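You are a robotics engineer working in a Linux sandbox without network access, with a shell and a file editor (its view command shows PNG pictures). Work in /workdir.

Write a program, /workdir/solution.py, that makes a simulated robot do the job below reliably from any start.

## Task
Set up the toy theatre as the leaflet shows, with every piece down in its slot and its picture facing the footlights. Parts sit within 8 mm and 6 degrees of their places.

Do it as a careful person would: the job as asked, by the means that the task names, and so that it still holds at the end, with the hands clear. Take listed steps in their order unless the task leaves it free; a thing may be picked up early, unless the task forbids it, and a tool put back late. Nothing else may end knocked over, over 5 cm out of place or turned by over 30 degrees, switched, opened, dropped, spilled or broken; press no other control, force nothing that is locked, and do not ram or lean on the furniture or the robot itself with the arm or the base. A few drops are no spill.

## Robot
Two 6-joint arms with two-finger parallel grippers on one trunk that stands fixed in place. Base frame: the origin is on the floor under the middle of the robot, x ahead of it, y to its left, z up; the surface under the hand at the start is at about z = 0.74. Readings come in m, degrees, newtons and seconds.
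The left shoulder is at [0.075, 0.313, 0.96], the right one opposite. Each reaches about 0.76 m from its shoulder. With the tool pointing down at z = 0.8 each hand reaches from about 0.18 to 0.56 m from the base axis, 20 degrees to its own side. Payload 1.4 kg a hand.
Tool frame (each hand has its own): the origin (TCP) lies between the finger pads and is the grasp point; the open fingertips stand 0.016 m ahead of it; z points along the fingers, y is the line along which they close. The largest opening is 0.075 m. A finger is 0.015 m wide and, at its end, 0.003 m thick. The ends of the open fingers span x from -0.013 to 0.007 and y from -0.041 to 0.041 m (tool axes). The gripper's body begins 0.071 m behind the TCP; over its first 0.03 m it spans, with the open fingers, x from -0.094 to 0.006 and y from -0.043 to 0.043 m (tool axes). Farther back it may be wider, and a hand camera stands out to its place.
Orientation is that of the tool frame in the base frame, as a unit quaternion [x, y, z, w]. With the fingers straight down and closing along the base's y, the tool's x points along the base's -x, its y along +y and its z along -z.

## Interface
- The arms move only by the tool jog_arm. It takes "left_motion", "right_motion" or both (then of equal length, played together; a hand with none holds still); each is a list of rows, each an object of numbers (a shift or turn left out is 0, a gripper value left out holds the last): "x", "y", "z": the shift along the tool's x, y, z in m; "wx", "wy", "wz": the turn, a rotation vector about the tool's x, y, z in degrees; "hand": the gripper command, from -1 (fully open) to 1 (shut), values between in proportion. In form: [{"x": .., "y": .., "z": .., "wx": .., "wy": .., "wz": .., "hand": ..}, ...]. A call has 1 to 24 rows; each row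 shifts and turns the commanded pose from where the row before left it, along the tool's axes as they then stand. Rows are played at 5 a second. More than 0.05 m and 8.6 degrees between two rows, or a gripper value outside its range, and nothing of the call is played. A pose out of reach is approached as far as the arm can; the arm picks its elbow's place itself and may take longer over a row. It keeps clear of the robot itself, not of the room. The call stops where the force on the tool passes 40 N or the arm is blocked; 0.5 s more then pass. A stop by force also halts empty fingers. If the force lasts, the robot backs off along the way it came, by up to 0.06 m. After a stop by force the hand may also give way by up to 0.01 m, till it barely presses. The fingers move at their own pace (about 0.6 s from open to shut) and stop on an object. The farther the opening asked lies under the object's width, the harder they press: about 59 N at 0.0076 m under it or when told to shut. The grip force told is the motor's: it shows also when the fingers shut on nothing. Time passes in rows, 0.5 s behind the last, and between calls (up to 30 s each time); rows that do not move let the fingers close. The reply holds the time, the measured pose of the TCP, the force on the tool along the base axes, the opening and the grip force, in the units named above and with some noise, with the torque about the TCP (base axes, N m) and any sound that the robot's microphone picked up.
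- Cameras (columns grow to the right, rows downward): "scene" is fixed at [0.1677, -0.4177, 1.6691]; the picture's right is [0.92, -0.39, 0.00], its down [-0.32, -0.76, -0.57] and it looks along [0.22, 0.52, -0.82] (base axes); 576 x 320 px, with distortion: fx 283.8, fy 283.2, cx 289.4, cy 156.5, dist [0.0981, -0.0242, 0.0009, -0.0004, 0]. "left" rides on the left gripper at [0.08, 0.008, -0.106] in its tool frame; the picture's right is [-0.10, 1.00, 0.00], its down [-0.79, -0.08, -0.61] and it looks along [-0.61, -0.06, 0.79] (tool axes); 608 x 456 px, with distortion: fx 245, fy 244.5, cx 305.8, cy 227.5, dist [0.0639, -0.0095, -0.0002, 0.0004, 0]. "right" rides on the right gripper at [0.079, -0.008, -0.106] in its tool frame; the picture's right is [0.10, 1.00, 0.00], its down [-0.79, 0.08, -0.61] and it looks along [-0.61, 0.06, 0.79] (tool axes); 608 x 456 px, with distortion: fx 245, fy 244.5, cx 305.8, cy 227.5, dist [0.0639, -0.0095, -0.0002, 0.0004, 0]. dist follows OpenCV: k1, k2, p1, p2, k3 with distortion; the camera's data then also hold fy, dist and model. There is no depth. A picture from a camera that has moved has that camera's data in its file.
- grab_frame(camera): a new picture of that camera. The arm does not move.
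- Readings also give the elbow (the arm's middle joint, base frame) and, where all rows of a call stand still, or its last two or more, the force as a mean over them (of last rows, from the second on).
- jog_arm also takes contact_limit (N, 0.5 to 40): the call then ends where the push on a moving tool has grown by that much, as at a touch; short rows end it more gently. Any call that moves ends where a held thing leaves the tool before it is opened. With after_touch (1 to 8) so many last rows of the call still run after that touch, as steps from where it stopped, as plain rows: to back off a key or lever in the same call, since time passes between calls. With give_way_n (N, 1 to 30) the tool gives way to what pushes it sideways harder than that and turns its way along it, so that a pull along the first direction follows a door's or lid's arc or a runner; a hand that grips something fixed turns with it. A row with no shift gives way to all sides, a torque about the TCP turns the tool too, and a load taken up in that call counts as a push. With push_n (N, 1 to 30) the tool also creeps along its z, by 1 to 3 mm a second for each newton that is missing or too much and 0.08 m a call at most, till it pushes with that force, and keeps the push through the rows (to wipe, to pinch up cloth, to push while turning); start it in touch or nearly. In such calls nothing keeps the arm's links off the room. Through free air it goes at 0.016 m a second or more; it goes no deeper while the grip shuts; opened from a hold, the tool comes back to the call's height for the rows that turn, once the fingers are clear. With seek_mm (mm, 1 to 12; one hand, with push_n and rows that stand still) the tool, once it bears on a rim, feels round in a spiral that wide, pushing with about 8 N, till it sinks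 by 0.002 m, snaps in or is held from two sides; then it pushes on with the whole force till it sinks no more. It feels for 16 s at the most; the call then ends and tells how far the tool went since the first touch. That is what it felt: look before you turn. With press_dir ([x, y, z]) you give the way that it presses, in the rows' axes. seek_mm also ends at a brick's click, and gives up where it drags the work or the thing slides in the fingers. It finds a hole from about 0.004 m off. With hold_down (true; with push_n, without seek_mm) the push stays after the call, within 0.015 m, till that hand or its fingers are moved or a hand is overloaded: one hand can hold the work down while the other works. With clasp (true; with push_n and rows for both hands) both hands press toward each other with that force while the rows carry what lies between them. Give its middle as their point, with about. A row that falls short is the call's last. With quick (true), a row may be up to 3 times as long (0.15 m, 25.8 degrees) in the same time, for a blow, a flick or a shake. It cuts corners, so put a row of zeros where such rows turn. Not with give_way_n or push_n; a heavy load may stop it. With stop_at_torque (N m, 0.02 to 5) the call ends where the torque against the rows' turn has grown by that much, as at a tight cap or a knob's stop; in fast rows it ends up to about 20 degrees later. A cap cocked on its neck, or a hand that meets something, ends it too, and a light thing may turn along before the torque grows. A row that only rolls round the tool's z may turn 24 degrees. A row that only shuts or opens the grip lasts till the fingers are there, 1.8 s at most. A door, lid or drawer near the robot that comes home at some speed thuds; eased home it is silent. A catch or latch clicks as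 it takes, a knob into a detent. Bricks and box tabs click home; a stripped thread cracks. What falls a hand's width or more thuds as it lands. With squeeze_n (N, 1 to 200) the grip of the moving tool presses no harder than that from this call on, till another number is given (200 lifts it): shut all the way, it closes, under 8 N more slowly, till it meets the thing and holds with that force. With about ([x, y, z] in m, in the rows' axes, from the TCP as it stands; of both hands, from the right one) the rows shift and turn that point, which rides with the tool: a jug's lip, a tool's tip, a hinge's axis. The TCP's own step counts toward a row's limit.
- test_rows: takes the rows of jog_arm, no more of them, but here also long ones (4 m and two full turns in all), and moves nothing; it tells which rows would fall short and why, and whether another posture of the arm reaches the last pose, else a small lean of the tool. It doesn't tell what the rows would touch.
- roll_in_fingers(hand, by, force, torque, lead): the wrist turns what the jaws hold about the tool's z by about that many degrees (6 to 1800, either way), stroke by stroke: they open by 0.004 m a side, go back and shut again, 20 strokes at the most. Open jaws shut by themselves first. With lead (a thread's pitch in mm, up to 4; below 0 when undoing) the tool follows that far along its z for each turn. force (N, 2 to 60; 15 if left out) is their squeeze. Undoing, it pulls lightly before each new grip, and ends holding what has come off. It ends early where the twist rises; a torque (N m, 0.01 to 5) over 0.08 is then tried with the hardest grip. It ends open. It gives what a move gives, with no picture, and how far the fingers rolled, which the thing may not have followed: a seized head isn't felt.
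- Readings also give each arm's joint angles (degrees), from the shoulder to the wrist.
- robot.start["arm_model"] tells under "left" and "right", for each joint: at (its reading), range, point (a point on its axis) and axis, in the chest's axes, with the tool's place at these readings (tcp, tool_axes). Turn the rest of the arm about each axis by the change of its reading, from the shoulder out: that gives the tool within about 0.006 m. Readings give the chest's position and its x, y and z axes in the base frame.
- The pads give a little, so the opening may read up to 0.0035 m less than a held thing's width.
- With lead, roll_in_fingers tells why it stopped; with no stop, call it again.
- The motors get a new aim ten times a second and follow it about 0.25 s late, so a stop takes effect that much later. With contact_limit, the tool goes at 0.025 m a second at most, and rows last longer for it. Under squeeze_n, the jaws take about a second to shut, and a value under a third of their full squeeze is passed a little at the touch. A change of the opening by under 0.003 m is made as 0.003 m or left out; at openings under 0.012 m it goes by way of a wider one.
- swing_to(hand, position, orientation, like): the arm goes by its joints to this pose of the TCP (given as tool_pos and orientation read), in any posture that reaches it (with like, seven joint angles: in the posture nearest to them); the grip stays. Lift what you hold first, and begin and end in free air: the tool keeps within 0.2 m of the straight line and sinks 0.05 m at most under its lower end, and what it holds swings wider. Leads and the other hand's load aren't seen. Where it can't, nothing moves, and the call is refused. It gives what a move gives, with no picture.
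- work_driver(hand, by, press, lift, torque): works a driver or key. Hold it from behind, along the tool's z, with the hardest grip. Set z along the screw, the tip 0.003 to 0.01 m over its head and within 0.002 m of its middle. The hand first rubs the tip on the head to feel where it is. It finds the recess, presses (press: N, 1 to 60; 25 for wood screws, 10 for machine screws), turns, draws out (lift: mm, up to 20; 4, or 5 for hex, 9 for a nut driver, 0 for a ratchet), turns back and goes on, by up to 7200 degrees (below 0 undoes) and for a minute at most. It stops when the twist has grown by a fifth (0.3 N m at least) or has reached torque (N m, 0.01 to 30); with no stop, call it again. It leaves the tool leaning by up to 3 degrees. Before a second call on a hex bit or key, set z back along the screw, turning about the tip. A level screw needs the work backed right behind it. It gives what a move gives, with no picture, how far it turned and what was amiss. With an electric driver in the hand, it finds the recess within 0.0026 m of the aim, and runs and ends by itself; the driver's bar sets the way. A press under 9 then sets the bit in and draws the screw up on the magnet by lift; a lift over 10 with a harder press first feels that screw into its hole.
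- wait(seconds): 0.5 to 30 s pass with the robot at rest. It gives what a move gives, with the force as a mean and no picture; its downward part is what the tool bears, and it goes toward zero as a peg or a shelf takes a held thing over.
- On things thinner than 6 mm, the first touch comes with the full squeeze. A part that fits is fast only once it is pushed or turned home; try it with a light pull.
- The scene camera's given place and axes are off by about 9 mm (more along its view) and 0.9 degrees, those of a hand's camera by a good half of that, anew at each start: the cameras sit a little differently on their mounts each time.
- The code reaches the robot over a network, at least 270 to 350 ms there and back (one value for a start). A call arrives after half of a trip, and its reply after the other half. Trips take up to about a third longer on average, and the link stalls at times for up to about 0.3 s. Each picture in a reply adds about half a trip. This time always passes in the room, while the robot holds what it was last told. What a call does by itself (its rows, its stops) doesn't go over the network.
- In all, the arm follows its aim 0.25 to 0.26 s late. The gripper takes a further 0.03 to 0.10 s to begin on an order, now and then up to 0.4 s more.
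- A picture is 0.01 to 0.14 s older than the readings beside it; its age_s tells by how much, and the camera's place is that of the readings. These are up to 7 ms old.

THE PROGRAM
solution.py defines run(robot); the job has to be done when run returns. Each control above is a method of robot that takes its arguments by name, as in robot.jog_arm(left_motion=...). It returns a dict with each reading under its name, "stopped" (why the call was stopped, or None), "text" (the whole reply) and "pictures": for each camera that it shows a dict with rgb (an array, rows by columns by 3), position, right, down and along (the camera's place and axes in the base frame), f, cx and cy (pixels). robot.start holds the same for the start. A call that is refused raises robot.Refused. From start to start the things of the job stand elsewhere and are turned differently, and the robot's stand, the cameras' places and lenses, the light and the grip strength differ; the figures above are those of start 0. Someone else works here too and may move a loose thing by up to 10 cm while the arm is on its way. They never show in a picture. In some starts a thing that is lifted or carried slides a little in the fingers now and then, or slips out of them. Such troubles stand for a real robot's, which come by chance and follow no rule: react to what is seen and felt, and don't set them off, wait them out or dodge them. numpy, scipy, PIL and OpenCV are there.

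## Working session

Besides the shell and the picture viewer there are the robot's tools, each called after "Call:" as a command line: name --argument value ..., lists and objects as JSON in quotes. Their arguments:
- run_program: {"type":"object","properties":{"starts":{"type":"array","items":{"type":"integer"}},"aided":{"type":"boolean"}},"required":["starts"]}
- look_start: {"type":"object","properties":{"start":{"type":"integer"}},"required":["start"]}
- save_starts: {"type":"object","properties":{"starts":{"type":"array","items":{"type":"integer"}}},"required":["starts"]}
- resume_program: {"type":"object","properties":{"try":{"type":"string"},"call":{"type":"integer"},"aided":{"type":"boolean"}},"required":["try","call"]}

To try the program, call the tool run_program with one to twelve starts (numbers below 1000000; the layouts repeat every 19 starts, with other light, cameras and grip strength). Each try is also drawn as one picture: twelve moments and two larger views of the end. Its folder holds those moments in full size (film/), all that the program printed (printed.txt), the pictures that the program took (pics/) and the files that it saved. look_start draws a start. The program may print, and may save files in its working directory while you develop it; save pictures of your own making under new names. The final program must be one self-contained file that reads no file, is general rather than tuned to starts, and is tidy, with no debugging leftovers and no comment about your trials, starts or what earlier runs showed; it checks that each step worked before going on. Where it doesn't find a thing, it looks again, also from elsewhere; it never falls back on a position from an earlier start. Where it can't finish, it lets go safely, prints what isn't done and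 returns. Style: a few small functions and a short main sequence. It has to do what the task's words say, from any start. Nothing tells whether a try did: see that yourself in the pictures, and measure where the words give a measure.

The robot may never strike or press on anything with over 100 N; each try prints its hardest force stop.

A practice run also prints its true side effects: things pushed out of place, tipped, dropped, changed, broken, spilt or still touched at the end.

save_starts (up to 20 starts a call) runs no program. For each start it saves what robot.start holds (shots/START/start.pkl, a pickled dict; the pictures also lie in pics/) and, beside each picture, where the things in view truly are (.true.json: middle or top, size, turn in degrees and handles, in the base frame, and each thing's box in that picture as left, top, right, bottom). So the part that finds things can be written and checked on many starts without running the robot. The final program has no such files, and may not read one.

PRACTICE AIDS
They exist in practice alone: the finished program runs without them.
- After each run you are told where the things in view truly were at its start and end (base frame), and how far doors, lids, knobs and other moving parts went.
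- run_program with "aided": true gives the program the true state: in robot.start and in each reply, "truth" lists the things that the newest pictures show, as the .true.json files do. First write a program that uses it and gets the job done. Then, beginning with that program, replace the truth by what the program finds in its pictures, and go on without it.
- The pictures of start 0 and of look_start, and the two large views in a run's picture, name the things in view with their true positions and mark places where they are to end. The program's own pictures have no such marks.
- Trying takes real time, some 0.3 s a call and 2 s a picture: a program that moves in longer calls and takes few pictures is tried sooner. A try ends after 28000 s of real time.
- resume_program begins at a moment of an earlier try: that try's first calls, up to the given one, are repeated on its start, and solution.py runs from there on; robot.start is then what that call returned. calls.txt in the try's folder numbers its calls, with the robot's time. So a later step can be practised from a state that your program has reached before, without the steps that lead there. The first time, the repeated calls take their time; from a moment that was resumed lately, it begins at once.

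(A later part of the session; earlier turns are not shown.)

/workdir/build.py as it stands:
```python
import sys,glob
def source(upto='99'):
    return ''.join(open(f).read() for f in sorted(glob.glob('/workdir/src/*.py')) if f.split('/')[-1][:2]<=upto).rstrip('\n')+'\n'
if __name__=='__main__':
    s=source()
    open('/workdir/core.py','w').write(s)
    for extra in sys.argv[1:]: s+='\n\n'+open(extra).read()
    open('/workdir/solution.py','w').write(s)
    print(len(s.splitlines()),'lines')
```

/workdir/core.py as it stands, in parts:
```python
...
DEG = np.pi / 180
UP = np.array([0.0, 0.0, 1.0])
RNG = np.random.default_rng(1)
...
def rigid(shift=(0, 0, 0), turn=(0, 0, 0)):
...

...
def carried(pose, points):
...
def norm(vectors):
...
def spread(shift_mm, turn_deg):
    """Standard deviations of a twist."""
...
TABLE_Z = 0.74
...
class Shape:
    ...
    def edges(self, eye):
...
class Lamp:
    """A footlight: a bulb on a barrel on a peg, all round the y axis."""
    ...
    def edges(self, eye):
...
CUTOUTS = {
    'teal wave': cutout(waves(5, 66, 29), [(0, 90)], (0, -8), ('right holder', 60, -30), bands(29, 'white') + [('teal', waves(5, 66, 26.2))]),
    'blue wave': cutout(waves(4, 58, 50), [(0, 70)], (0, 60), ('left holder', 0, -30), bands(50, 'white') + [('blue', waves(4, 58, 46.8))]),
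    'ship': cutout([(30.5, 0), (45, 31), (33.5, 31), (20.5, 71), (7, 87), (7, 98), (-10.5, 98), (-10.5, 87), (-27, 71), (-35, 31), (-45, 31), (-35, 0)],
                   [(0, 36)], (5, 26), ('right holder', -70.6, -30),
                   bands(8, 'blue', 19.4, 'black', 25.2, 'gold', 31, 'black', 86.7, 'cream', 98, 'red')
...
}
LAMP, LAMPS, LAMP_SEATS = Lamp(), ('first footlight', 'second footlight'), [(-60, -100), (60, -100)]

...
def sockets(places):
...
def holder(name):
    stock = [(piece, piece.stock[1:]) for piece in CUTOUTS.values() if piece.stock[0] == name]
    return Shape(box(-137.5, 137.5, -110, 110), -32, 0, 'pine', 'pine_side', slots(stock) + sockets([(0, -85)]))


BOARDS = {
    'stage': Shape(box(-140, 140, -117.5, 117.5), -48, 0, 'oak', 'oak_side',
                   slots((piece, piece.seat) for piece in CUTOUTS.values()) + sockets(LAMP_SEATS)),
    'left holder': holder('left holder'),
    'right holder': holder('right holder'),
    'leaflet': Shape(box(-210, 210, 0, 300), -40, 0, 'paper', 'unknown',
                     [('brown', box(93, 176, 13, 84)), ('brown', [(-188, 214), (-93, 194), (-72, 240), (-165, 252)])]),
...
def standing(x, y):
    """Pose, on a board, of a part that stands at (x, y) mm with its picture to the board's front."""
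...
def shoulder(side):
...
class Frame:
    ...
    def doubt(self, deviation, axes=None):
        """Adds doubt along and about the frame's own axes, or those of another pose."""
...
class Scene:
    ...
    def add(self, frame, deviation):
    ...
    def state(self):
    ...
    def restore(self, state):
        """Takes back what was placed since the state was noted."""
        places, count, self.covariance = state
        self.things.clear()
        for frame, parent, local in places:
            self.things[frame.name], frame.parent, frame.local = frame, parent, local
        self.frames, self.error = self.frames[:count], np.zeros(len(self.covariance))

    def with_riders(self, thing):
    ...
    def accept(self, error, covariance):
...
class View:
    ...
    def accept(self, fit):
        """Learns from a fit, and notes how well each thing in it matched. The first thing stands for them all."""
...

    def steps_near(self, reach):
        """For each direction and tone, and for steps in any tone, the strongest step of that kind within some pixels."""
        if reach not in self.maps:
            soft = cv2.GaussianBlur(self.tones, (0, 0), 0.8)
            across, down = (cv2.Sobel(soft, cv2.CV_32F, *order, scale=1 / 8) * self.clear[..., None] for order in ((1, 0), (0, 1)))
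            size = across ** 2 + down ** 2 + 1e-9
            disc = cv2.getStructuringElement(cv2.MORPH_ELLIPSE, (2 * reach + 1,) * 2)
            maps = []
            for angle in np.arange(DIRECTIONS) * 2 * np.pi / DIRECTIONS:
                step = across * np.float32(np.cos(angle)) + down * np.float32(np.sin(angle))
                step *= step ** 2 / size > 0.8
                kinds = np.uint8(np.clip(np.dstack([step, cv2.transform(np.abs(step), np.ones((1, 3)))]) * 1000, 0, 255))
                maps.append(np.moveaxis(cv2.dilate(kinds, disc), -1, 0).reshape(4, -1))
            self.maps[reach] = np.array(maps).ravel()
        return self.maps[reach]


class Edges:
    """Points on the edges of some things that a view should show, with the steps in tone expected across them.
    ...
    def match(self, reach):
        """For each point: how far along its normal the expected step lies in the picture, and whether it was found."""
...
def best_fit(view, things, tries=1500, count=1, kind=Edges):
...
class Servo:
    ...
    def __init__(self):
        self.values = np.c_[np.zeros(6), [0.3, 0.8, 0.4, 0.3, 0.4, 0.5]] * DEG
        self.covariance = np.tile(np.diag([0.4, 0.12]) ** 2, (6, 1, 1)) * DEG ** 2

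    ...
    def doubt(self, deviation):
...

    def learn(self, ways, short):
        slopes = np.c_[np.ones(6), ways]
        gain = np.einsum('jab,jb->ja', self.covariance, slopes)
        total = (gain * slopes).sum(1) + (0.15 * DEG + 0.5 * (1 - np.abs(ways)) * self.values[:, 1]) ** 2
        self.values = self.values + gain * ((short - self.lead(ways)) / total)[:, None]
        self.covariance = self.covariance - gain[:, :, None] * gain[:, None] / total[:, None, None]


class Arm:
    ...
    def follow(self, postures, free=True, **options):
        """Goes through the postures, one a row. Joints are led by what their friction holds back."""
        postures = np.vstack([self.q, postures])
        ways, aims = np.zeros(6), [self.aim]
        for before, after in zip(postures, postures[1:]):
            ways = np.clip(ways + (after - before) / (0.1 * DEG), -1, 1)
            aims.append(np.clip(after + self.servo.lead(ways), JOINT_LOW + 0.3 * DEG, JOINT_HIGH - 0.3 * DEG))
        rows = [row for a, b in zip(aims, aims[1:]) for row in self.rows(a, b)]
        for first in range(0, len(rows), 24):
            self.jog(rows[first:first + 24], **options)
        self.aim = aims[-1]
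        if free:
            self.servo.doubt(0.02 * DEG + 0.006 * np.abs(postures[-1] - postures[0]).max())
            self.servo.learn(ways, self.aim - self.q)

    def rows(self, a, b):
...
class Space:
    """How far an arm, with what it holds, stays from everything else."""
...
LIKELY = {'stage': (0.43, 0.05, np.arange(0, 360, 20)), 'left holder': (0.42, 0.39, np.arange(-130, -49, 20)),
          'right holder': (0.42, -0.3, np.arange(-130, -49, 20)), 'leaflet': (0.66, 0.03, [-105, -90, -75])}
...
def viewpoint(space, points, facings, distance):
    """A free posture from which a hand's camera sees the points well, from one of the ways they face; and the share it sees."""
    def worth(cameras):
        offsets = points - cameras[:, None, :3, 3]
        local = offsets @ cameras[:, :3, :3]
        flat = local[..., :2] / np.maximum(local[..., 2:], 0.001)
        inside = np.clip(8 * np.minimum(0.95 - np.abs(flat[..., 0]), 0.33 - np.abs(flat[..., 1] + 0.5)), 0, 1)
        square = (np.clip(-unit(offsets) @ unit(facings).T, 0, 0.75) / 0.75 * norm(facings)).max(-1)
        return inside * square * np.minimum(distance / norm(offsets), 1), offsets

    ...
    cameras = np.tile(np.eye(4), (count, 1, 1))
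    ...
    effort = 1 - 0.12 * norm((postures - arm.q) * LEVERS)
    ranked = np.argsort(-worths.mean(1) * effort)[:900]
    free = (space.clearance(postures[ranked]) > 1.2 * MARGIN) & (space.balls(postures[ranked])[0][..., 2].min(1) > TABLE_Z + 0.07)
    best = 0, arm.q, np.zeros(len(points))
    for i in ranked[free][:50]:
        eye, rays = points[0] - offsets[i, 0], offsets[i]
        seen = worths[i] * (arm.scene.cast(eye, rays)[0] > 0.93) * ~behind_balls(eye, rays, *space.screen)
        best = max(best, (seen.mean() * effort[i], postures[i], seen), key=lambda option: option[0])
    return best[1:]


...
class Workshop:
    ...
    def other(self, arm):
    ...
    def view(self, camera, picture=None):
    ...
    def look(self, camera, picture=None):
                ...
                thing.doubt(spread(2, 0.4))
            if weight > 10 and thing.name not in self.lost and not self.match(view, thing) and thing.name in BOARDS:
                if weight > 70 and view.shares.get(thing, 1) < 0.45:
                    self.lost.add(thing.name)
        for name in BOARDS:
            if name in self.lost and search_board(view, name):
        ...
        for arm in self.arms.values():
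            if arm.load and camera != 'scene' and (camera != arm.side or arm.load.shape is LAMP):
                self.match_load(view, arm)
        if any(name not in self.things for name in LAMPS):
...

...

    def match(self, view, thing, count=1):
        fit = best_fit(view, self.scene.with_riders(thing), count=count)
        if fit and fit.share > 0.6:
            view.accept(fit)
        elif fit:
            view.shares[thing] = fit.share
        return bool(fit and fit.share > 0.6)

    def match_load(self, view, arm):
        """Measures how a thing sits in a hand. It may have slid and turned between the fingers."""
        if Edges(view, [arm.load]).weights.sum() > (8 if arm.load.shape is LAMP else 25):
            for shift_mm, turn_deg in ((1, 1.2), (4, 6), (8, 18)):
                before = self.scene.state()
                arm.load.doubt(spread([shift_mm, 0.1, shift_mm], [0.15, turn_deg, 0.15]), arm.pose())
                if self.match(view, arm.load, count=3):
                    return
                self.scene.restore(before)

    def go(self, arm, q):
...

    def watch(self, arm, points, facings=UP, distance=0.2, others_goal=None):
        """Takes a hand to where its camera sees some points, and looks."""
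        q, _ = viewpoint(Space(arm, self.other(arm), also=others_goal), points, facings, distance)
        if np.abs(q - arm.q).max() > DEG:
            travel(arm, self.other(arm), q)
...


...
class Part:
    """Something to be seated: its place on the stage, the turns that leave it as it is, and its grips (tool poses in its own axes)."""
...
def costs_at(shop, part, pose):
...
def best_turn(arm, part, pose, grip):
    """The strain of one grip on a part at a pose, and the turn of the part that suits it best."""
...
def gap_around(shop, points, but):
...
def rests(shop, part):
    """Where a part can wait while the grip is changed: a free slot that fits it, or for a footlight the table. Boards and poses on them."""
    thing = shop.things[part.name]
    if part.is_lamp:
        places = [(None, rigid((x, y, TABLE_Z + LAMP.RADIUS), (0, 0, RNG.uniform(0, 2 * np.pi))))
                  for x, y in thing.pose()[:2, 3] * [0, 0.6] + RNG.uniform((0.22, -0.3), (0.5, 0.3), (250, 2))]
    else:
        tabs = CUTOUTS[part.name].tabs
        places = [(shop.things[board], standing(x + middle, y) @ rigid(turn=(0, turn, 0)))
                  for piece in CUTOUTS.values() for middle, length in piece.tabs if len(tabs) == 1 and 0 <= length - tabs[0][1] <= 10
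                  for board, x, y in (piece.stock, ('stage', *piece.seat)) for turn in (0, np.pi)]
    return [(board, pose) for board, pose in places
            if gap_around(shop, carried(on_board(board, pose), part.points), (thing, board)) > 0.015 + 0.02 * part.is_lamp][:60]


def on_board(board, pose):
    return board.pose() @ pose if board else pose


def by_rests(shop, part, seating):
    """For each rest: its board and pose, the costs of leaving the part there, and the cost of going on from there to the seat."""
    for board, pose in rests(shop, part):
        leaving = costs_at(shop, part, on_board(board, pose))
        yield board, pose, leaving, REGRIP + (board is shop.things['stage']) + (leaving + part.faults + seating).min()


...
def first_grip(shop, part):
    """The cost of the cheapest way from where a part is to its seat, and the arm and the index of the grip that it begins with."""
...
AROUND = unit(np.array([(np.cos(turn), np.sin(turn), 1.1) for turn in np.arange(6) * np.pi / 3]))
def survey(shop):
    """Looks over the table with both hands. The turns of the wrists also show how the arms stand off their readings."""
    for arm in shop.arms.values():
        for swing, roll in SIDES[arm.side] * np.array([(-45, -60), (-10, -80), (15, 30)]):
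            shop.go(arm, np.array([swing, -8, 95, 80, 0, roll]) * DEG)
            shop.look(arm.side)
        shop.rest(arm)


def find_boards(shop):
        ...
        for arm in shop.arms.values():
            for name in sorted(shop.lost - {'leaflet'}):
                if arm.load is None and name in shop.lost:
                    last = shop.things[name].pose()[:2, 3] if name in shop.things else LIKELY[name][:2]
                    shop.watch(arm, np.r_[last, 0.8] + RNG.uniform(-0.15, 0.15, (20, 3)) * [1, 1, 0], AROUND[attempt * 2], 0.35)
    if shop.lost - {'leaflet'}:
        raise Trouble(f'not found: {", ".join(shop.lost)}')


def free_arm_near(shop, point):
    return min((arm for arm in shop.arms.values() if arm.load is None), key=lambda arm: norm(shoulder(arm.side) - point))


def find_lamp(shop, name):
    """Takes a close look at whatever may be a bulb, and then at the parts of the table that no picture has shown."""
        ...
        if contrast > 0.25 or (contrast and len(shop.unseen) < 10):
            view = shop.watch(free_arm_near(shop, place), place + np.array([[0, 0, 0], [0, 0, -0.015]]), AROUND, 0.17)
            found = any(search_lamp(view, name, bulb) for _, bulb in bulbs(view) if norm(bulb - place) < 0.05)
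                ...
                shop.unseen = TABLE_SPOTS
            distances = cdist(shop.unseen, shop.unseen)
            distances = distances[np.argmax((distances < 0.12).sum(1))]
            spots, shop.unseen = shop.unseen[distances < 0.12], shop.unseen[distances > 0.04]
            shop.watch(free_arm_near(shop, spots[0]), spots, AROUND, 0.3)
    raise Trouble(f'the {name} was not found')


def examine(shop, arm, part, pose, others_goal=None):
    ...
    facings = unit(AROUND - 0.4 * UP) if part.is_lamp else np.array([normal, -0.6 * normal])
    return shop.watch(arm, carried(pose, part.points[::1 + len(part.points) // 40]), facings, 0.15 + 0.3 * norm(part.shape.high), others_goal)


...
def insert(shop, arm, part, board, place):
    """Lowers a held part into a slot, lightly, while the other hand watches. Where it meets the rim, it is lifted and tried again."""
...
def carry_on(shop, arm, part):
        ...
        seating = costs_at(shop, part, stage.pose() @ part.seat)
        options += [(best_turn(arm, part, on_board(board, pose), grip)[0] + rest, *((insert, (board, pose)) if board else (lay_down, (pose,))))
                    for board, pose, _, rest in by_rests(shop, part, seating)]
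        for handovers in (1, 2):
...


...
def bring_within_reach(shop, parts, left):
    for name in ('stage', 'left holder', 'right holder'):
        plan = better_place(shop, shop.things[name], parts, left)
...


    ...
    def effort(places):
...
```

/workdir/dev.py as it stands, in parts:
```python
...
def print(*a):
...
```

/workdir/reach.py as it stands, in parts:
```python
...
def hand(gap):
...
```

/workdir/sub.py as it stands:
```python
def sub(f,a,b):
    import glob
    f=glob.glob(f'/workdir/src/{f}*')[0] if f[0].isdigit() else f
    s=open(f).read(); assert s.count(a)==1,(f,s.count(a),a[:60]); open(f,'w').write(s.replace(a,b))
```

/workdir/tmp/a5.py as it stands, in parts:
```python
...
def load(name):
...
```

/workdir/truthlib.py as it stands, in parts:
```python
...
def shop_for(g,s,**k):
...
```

View /workdir/tmp/m.jpg

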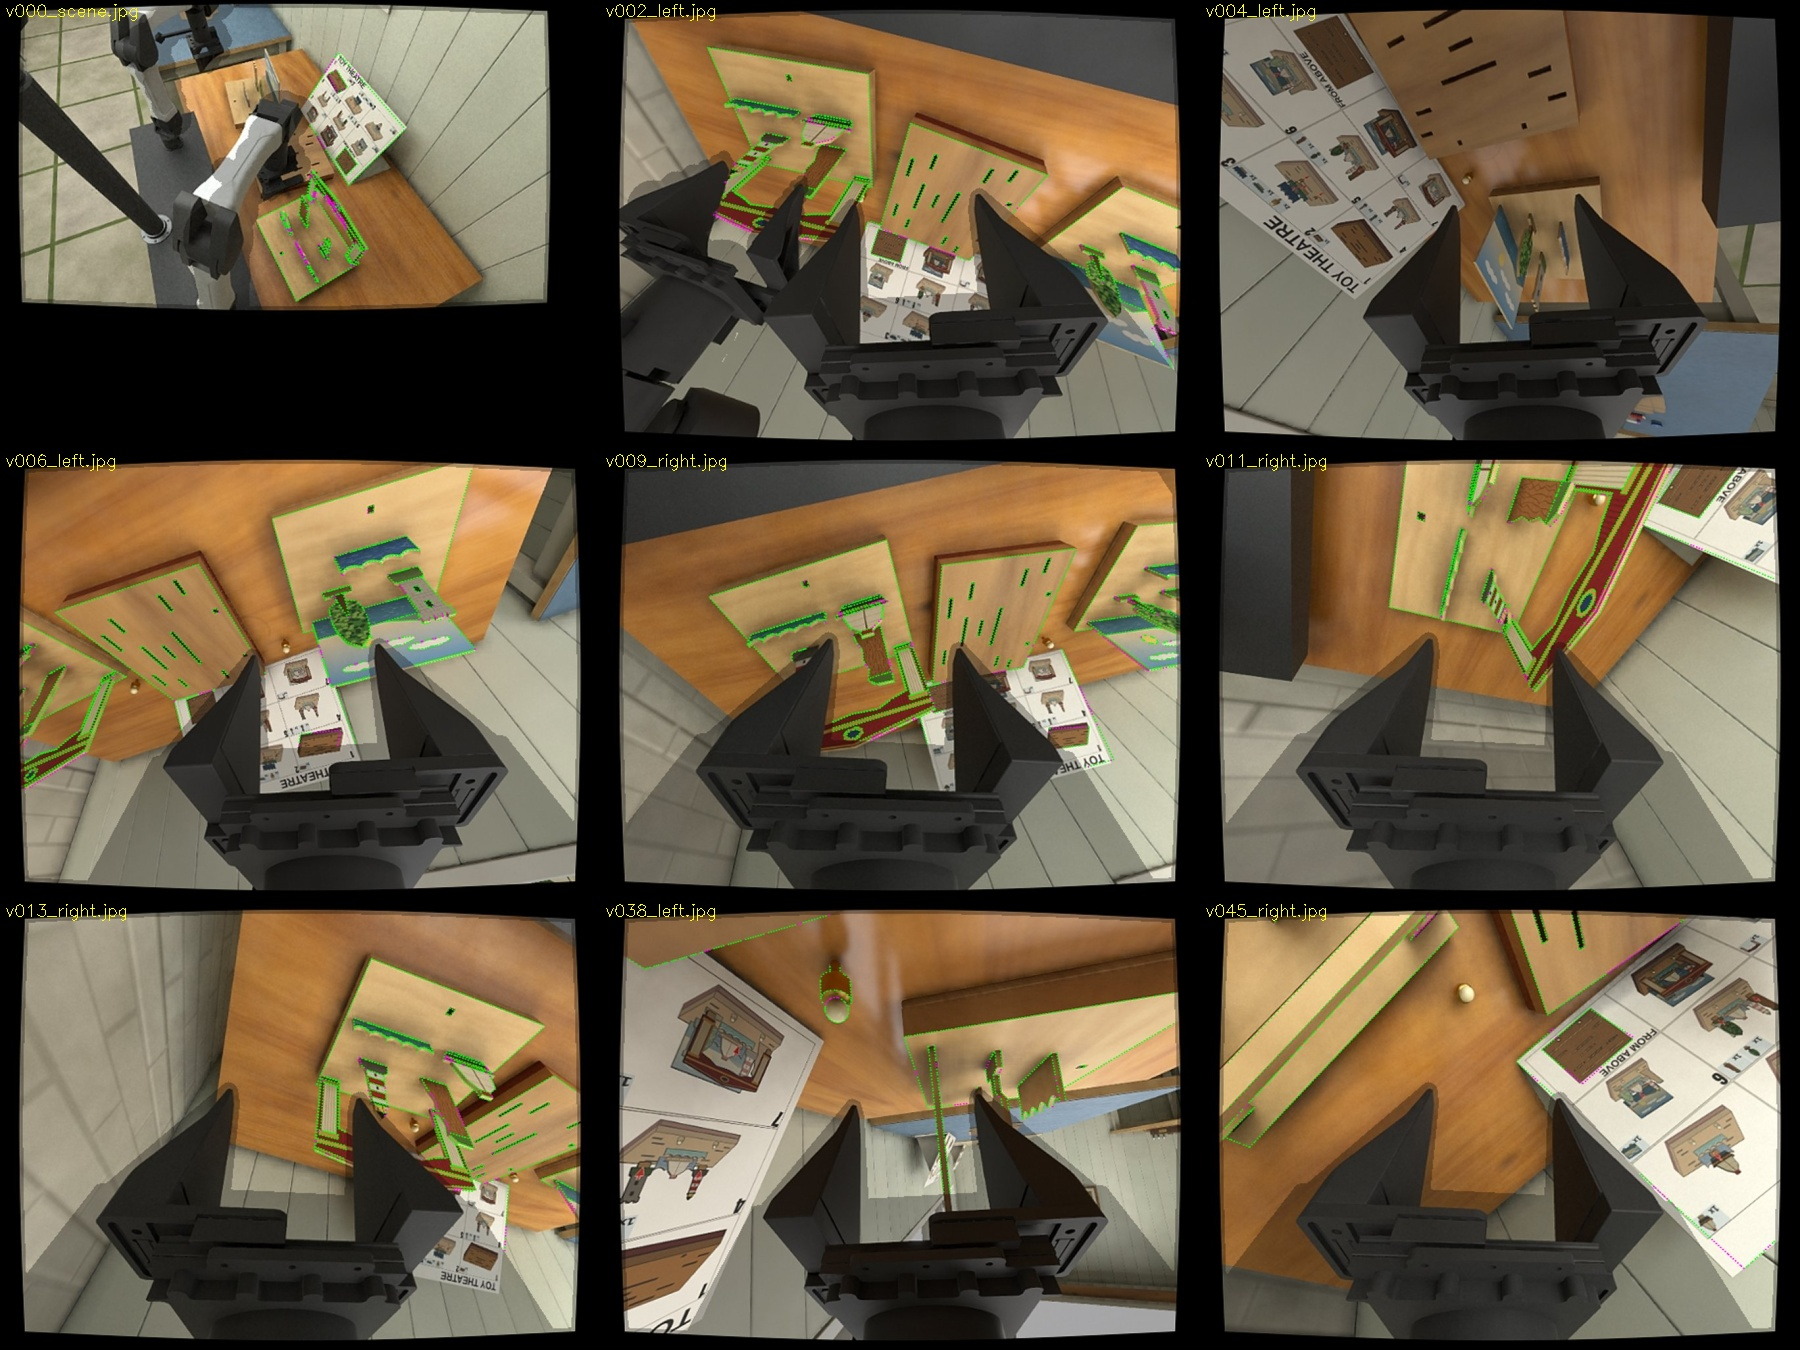

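```bash
cd /workdir && python3 - <<'E'
from sub import sub
sub('50','np.diag([0.4, 0.12]) ** 2','np.diag([0.4, 0.07]) ** 2')
sub('50','''    def learn(self, ways, short):
        slopes''','''    def learn(self, ways, short, scatter):
        slopes''')
sub('50','(0.15 * DEG + 0.5 * (1','(scatter + 0.5 * (1')
sub('50','''        if free:
            self.servo.doubt(0.02 * DEG + 0.006 * np.abs(postures[-1] - postures[0]).max())
            self.servo.learn(ways, self.aim - self.q)
''','''        self.servo.doubt(0.05 * DEG)
        if free:
            self.servo.learn(ways, self.aim - self.q, 0.25 * DEG + 0.25 * min(norm(postures[-1] - postures[-2]), DEG))
''')
sub('30','''        places, count, self.covariance = state
''','''        places, count, self.covariance = *state[:2], state[2].copy()
''')
sub('70','''    for i in ranked[free][:50]:
        eye, rays''','''    for i in ranked[free]:
        if worths[i].mean() * effort[i] <= best[0]:
            break
        eye, rays''')
sub('70','''    ranked = np.argsort(-worths.mean(1) * effort)[:900]
''','''    ranked = np.argsort(-worths.mean(1) * effort)[:1500]
''')
sub('70','''            if arm.load and camera != 'scene' and (camera != arm.side or arm.load.shape is LAMP):
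''','''            if arm.load and camera == (arm if arm.load.shape is LAMP else self.other(arm)).side:
''')
sub('70','''        """Measures how a thing sits in a hand. It may have slid and turned between the fingers."""
        if Edges(view, [arm.load]).weights.sum() > (8 if arm.load.shape is LAMP else 25):
            for shift_mm, turn_deg in ((1, 1.2), (4, 6), (8, 18)):
                before = self.scene.state()
                arm.load.doubt(spread([shift_mm, 0.1, shift_mm], [0.15, turn_deg, 0.15]), arm.pose())
                if self.match(view, arm.load, count=3):
                    return
                self.scene.restore(before)
''','''        """Measures how a thing sits in a hand. That it has slid or turned far between the fingers takes more proof."""
        before, best = self.scene.state(), None
        for shift_mm, turn_deg in ((0.7, 0.8), (4, 6), (8, 18)):
            arm.load.doubt(spread([shift_mm, 0, shift_mm], [0, turn_deg, 0]), arm.pose())
            fit = best_fit(view, [arm.load], count=3) if best is None or best.share < 0.8 else None
            self.scene.restore(before)
            if fit and (best is None or fit.merit > best.merit + 3 + 0.1 * fit.edges.weights.sum()):
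                best = fit
        if best and best.edges.weights.sum() > (6 if arm.load.shape is LAMP else 25):
            view.judge(best, 0.55)
''')
sub('70','''    def match(self, view, thing, count=1):
        fit = best_fit(view, self.scene.with_riders(thing), count=count)
        if fit and fit.share > 0.6:
            view.accept(fit)
        elif fit:
            view.shares[thing] = fit.share
        return bool(fit and fit.share > 0.6)

''','')
sub('70','''            if weight > 10 and thing.name not in self.lost and not self.match(view, thing) and thing.name in BOARDS:
                if weight > 70 and view.shares.get(thing, 1) < 0.45:
                    self.lost.add(thing.name)
''','''            fit = best_fit(view, self.scene.with_riders(thing)) if weight > 10 and thing.name not in self.lost else None
            if fit:
                view.judge(fit, 0.6)
                if thing.name in BOARDS and weight > 70 and fit.share < 0.45:
                    self.lost.add(thing.name)
''')
sub('40','''    def steps_near(''','''    def judge(self, fit, least):
        """Accepts a fit in which a least share of the edges match; of any other it only notes that share."""
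        self.shares[fit.edges.things[0]] = fit.share
        if fit.share > least:
            self.accept(fit)

    def steps_near(''')
sub('70','''    def watch(self, arm, points, facings=UP, distance=0.2, others_goal=None):
        """Takes a hand to where its camera sees some points, and looks."""
        q, _ = viewpoint(Space(arm, self.other(arm), also=others_goal), points, facings, distance)
''','''    def free_arms(self):
        return [arm for arm in self.arms.values() if arm.load is None]

    def watch(self, arms, points, facings, distance, others_goal=None):
        """Takes the hand that can see some points best to where it does, and looks."""
        options = [(*viewpoint(Space(arm, self.other(arm), also=others_goal), points, facings, distance), arm) for arm in arms]
        _, q, arm = max(options, key=lambda option: option[0])
''')
sub('70','''    """A free posture from which a hand's camera sees the points well, from one of the ways they face; and the share it sees."""''','''    """How well a hand's camera can see the points, from one of the ways they face, and the free posture from which it does."""''')
sub('70','''    best = 0, arm.q, np.zeros(len(points))
''','''    best = 0, arm.q
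''')
sub('70','''        best = max(best, (seen.mean() * effort[i], postures[i], seen), key=lambda option: option[0])
    return best[1:]
''','''        best = max(best, (seen.mean() * effort[i], postures[i]), key=lambda option: option[0])
    return best
''')
sub('85','''        for arm in shop.arms.values():
            for name in sorted(shop.lost - {'leaflet'}):
                if arm.load is None and name in shop.lost:
                    last = shop.things[name].pose()[:2, 3] if name in shop.things else LIKELY[name][:2]
                    shop.watch(arm, np.r_[last, 0.8] + RNG.uniform(-0.15, 0.15, (20, 3)) * [1, 1, 0], AROUND[attempt * 2], 0.35)
''','''        for name in sorted(shop.lost - {'leaflet'}):
            if name in shop.lost:
                last = shop.things[name].pose()[:2, 3] if name in shop.things else LIKELY[name][:2]
                shop.watch(shop.free_arms(), np.r_[last, 0.8] + RNG.uniform(-0.15, 0.15, (20, 3)) * [1, 1, 0], AROUND[3 - attempt], 0.35)
''')
sub('85','''def free_arm_near(shop, point):
    return min((arm for arm in shop.arms.values() if arm.load is None), key=lambda arm: norm(shoulder(arm.side) - point))


''','')
sub('85','shop.watch(free_arm_near(shop, place), place','shop.watch(shop.free_arms(), place')
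sub('85','''            distances = cdist(shop.unseen, shop.unseen)
            distances = distances[np.argmax((distances < 0.12).sum(1))]
            spots, shop.unseen = shop.unseen[distances < 0.12], shop.unseen[distances > 0.04]
            shop.watch(free_arm_near(shop, spots[0]), spots, AROUND, 0.3)
''','''            count = len(shop.unseen)
            shop.watch(shop.free_arms(), RNG.permutation(shop.unseen)[:40], AROUND, 0.35)
            shop.unseen = shop.unseen[:0] if len(shop.unseen) == count else shop.unseen
''')
sub('85','return shop.watch(arm, carried','return shop.watch([arm], carried')
sub('80','''    """Where a part can wait while the grip is changed: a free slot that fits it, or for a footlight the table. Boards and poses on them."""
    thing = shop.things[part.name]
    if part.is_lamp:
        places = [(None, rigid((x, y, TABLE_Z + LAMP.RADIUS), (0, 0, RNG.uniform(0, 2 * np.pi))))
                  for x, y in thing.pose()[:2, 3] * [0, 0.6] + RNG.uniform((0.22, -0.3), (0.5, 0.3), (250, 2))]
    else:
        tabs = CUTOUTS[part.name].tabs
        places = [(shop.things[board], standing(x + middle, y) @ rigid(turn=(0, turn, 0)))
                  for piece in CUTOUTS.values() for middle, length in piece.tabs if len(tabs) == 1 and 0 <= length - tabs[0][1] <= 10
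                  for board, x, y in (piece.stock, ('stage', *piece.seat)) for turn in (0, np.pi)]
    return [(board, pose) for board, pose in places
            if gap_around(shop, carried(on_board(board, pose), part.points), (thing, board)) > 0.015 + 0.02 * part.is_lamp][:60]


def on_board(board, pose):
    return board.pose() @ pose if board else pose
''','''    """Where a part can wait while the grip is changed: the free slots or sockets that fit it, as boards and places on them."""
    if part.is_lamp:
        places = [('stage', standing(*place)) for place in LAMP_SEATS] + [(name, standing(*LAMP_STOCK)) for name in HOLDERS]
    else:
        tabs = CUTOUTS[part.name].tabs
        places = [(board, standing(x + middle, y) @ rigid(turn=(0, turn, 0)))
                  for piece in CUTOUTS.values() for middle, length in piece.tabs if len(tabs) == 1 and 0 <= length - tabs[0][1] <= 10
                  for board, x, y in (piece.stock, ('stage', *piece.seat)) for turn in (0, np.pi)]
    places = [(shop.things[name], place) for name, place in places]
    return [(board, place) for board, place in places
            if gap_around(shop, carried(board.pose() @ place, part.points), (shop.things[part.name], board)) > 0.015]
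''')
sub('80','''    for board, pose in rests(shop, part):
        leaving = costs_at(shop, part, on_board(board, pose))
        yield board, pose, leaving,''','''    for board, place in rests(shop, part):
        leaving = costs_at(shop, part, board.pose() @ place)
        yield board, place, leaving,''')
sub('80','its board and pose, the costs','its board and place, the costs')
sub('10','''LAMP, LAMPS, LAMP_SEATS = Lamp(), ('first footlight', 'second footlight'), [(-60, -100), (60, -100)]''','''LAMP, LAMPS, LAMP_SEATS, LAMP_STOCK = Lamp(), ('first footlight', 'second footlight'), [(-60, -100), (60, -100)], (0, -85)
HOLDERS = ('left holder', 'right holder')''')
sub('10','sockets([(0, -85)])','sockets([LAMP_STOCK])')
sub('10','''    'left holder': holder('left holder'),
    'right holder': holder('right holder'),
''','''    **{name: holder(name) for name in HOLDERS},
''')
sub('90','''        options += [(best_turn(arm, part, on_board(board, pose), grip)[0] + rest, *((insert, (board, pose)) if board else (lay_down, (pose,))))
                    for board, pose, _, rest in by_rests(shop, part, seating)]''','''        options += [(best_turn(arm, part, board.pose() @ place, grip)[0] + rest, insert, (board, place))
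                    for board, place, _, rest in by_rests(shop, part, seating)]''')
sub('90',"for name in ('stage', 'left holder', 'right holder'):","for name in ('stage', *HOLDERS):")
E
python3 build.py >/dev/null; cat > tmp/a7.py <<'E'
import sys; sys.path.insert(0,'/workdir')
import core as g, numpy as np, truthlib
np.set_printoptions(linewidth=200,suppress=True,precision=1)
for s in map(int,sys.argv[1:]):
  for lt in ((0,90,180,270) if s in (11,15) else (0,)):
    shop=truthlib.shop_for(g,s,lamp_turn=lt)
    for name in g.LAMPS[:1 if lt else 2]:
        out=[]
        for seat in g.LAMP_SEATS:
            part=g.Part(name,seat); c,arm,i=g.first_grip(shop,part); G=part.grips[i]
            out.append(f'{c:.1f} {arm.side} w{part.widths[i]*1000:.0f} s{np.degrees(np.arctan2(G[0,2],-G[1,2])):.0f}')
        tk=g.costs_at(shop,part,shop.things[name].pose()); ok=np.isfinite(tk.min(0))
        print(s,lt,name[:5],out,'take:',' '.join(f'{"B" if w<.016 else ""}{np.degrees(np.arctan2(G[0,2],-G[1,2])):.0f}({c:.0f})' for G,w,c in zip(part.grips[ok],part.widths[ok],tk.min(0)[ok]))[:130])
E
python3 tmp/a7.py 0 1 2 3 4 6 7 8 9 10 11 12 13 14 15 16 17 18
```

```text
0 0 first ['3.7 left w18 s0', '3.6 left w18 s0'] take: -50(1) -45(1) -40(1) -30(1) -20(1) -10(1) 0(1) 10(1) B-40(1) B-30(0) B-20(1) B-10(1) B0(1) B10(1) B20(1)
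0 0 secon ['7.0 left w18 s-30', '7.0 right w14 s-40'] take: -50(2) -45(1) -40(2) -30(2) -20(2) -10(2) 0(1) 10(1) 20(1) 30(5) B-40(2) B-30(2) B-20(2) B-10(2) B0(1) B10(1) B20(1) B30(2)
1 0 first ['3.4 left w18 s0', '3.5 left w18 s0'] take: -50(1) -45(1) -40(1) -30(1) -20(1) -10(1) 0(1) 10(1) 20(1) 30(1) 40(1) B-40(1) B-30(1) B-20(1) B-10(1) B0(1) B10(1) B20(1) B30(1) 
1 0 secon ['5.9 right w18 s-30', '5.2 right w18 s-20'] take: -50(1) -45(1) -40(1) -30(1) -20(1) 10(2) 20(1) 30(1) 40(2) B-40(1) B-30(1) B-20(1) B10(1) B20(1) B30(1) B40(1)
2 0 first ['6.5 left w14 s-30', '6.5 left w14 s-30'] take: -30(3) B-40(2) B-30(1)
2 0 secon ['3.6 right w18 s0', '3.5 right w18 s0'] take: -50(1) -45(1) -40(1) -30(1) -20(1) -10(1) 0(1) 10(1) 20(1) 30(1) 40(1) B-40(1) B-30(1) B-20(1) B-10(1) B0(1) B10(1) B20(1) B30(1) 
3 0 first ['3.6 left w18 s0', '5.9 left w18 s-30'] take: -50(1) -45(1) -40(1) -30(1) -20(1) -10(1) 0(1) 10(1) 20(1) 30(1) 40(1) B-40(1) B-30(1) B-20(1) B-10(1) B0(1) B10(1) B20(1) B30(1) 
3 0 secon ['9.5 right w14 s-20', '20.8 right w14 s0'] take: B-20(4) B-10(5) B0(5)
4 0 first ['3.6 left w18 s0', '3.7 left w18 s0'] take: -50(2) -45(1) -40(1) -30(1) -20(1) -10(1) 0(1) 10(1) 20(1) 30(2) 40(3) B-40(1) B-30(1) B-20(1) B-10(1) B0(1) B10(1) B20(1) B30(1) 
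4 0 secon ['3.8 right w18 s0', '3.6 right w18 s0'] take: -50(1) -45(1) -40(1) -30(1) -20(1) -10(1) 0(1) 10(1) 20(1) 30(1) 40(1) B-40(1) B-30(1) B-20(1) B-10(1) B0(1) B10(1) B20(1) B30(1) 
6 0 first ['3.6 left w18 s0', '3.7 left w18 s0'] take: -50(1) -45(1) -40(1) -30(1) -20(1) -10(1) 0(1) 10(1) 20(1) 30(1) B-40(1) B-30(1) B-20(1) B-10(1) B0(1) B10(1) B20(1) B30(1) B40(2)
6 0 secon ['3.7 right w18 s0', '3.6 right w18 s0'] take: -50(1) -45(1) -40(1) -30(1) -20(1) -10(1) 0(1) 10(1) 20(1) 30(1) 40(1) B-40(1) B-30(1) B-20(1) B-10(1) B0(1) B10(1) B20(1) B30(1) 
7 0 first ['3.6 left w18 s0', '5.1 left w18 s-20'] take: -50(1) -45(1) -40(1) -30(1) -20(1) -10(1) 0(1) 10(1) 20(1) 30(1) 40(1) B-40(1) B-30(1) B-20(1) B-10(1) B0(1) B10(1) B20(1) B30(1) 
7 0 secon ['3.5 right w18 s0', '3.5 right w18 s0'] take: -50(1) -45(1) -40(1) -30(1) -20(1) -10(1) 0(1) 10(1) 20(1) 30(1) 40(1) B-40(1) B-30(1) B-20(1) B-10(1) B0(1) B10(1) B20(1) B30(1) 
8 0 first ['3.7 left w18 s0', '3.5 left w18 s0'] take: -50(1) -45(1) -40(1) -30(1) -20(1) -10(1) 0(1) 10(1) 20(1) 30(1) 40(1) B-40(1) B-30(1) B-20(1) B-10(1) B0(1) B10(1) B20(1) B30(1) 
8 0 secon ['17.1 right w18 s-30', '17.1 right w18 s-30'] take: -40(3) -30(1) B-40(1) B-30(1) B20(8)
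9 0 first ['3.8 left w18 s0', '3.8 left w18 s0'] take: -50(4) -45(4) -40(4) -30(1) -20(1) -10(2) 0(1) 10(1) 20(4) 30(6) B-40(2) B-30(1) B-20(1) B-10(2) B0(1) B10(1) B20(1) B30(4)
9 0 secon ['3.5 left w18 s0', '3.5 right w18 s0'] take: -50(1) -45(1) -40(1) -30(1) -20(1) -10(1) 0(1) 10(1) 20(1) 30(1) 40(1) B-40(1) B-30(1) B-20(1) B-10(1) B0(1) B10(1) B20(1) B30(1) 
10 0 first ['3.8 left w18 s0', '3.9 left w18 s0'] take: -50(1) -45(1) -40(1) -30(1) -20(1) -10(1) 0(1) 10(1) 20(1) 30(1) 40(1) B-40(1) B-30(1) B-20(1) B-10(1) B0(1) B10(1) B20(1) B30(1) 
10 0 secon ['5.8 right w18 s20', '5.8 right w18 s-30'] take: -50(1) -45(1) -40(1) -30(1) 10(5) 20(1) 30(5) B-40(1) B-30(1) B20(1) B30(1)
11 0 first ['inf left w18 s-80', 'inf left w18 s-80'] take: -80(2) -75(2) -70(3) -65(3) -60(3) -55(4) -50(4) 80(3)
11 0 secon ['3.9 right w18 s0', '4.3 right w18 s0'] take: -50(1) -45(1) -40(1) -30(1) -20(1) -10(1) 0(1) 10(1) 20(1) 30(2) B-40(1) B-30(1) B-20(1) B-10(1) B0(1) B10(1) B20(1) B30(1) B40(3)
11 90 first ['inf left w18 s-80', 'inf left w18 s-80'] take: 50(4) 60(3) 70(3) 80(2)
11 180 first ['inf left w18 s-80', 'inf left w18 s-80'] take: -80(2) 80(6)
11 270 first ['inf left w18 s-80', 'inf left w18 s-80'] take: -80(2) -75(3) -70(3) -65(3) -60(4)
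12 0 first ['3.5 left w18 s0', '3.5 left w18 s0'] take: -50(1) -45(1) -40(1) -30(1) -20(1) -10(1) 0(1) 10(1) 20(1) 30(1) 40(1) B-40(1) B-30(1) B-20(1) B-10(1) B0(1) B10(1) B20(1) B30(1) 
12 0 secon ['3.5 left w18 s0', '3.5 right w18 s0'] take: -50(1) -45(1) -40(1) -30(1) -20(1) -10(1) 0(1) 10(1) 20(1) 30(1) 40(1) B-40(1) B-30(1) B-20(1) B-10(1) B0(1) B10(1) B20(1) B30(1) 
13 0 first ['8.8 left w14 s0', '8.9 left w14 s0'] take: B-10(5) B0(4)
13 0 secon ['3.8 right w18 s0', '3.8 right w18 s0'] take: -50(3) -45(3) -40(3) -30(2) -20(2) -10(2) 0(1) 10(1) 20(1) 30(1) 40(1) B-40(2) B-30(1) B-20(1) B-10(2) B0(1) B10(1) B20(1) B30(1) 
14 0 first ['3.5 left w18 s0', '3.5 left w18 s0'] take: -50(1) -45(1) -40(1) -30(1) -20(1) -10(1) 0(1) 10(1) 20(1) 30(1) 40(1) B-40(1) B-30(1) B-20(1) B-10(1) B0(1) B10(1) B20(1) B30(1) 
14 0 secon ['8.4 right w18 s-45', '6.7 right w18 s-30'] take: -45(2) -30(2) B-30(2)
15 0 first ['inf left w18 s-80', 'inf left w18 s-80'] take: 50(6) 60(3) 70(3) 80(2)
15 0 secon ['5.8 left w18 s-30', '5.7 left w18 s-30'] take: -50(1) -45(1) -40(1) -30(1) 40(2) B-40(1) B-30(1) B40(2)
15 90 first ['inf left w18 s-80', 'inf left w18 s-80'] take: -80(3) -75(3) 50(3) 60(3) 70(3) 80(2)
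15 180 first ['inf left w18 s-80', 'inf left w18 s-80'] take: 
15 270 first ['inf left w18 s-80', 'inf left w18 s-80'] take: -80(2) -75(2) -70(3) -65(3) -60(3) -55(4) -50(4)
16 0 first ['9.3 left w18 s10', '9.4 left w18 s10'] take: 10(6) 20(6) 30(5) 40(5) B-20(5) B-10(5) B0(6) B10(7) B20(6) B30(5) B40(5)
16 0 secon ['3.8 right w18 s0', '3.6 right w18 s0'] take: -50(1) -45(1) -40(1) -30(1) -20(1) -10(1) 0(1) 10(1) 20(1) 30(1) 40(3) B-40(1) B-30(1) B-20(1) B-10(1) B0(1) B10(1) B20(1) B30(1) 
17 0 first ['3.5 left w18 s0', '3.6 left w18 s0'] take: -50(1) -45(1) -40(1) -30(1) -20(1) -10(1) 0(1) 10(1) 20(1) 30(1) 40(1) B-40(1) B-30(1) B-20(1) B-10(1) B0(1) B10(1) B20(1) B30(1) 
17 0 secon ['3.6 left w18 s0', '3.7 left w18 s0'] take: -50(1) -45(1) -40(1) -30(1) -20(1) -10(1) 0(1) 10(1) 20(1) 30(1) 40(1) B-40(1) B-30(1) B-20(1) B-10(1) B0(1) B10(1) B20(1) B30(1) 
18 0 first ['6.6 left w18 s0', '6.6 left w18 s0'] take: 0(4) 10(4) B0(3) B10(4)
18 0 secon ['3.5 left w18 s0', '3.5 left w18 s0'] take: -50(1) -45(1) -40(1) -30(1) -20(1) -10(1) 0(1) 10(1) 20(1) 30(1) 40(2) B-40(1) B-30(1) B-20(1) B-10(1) B0(1) B10(1) B20(1) B30(1) 
```

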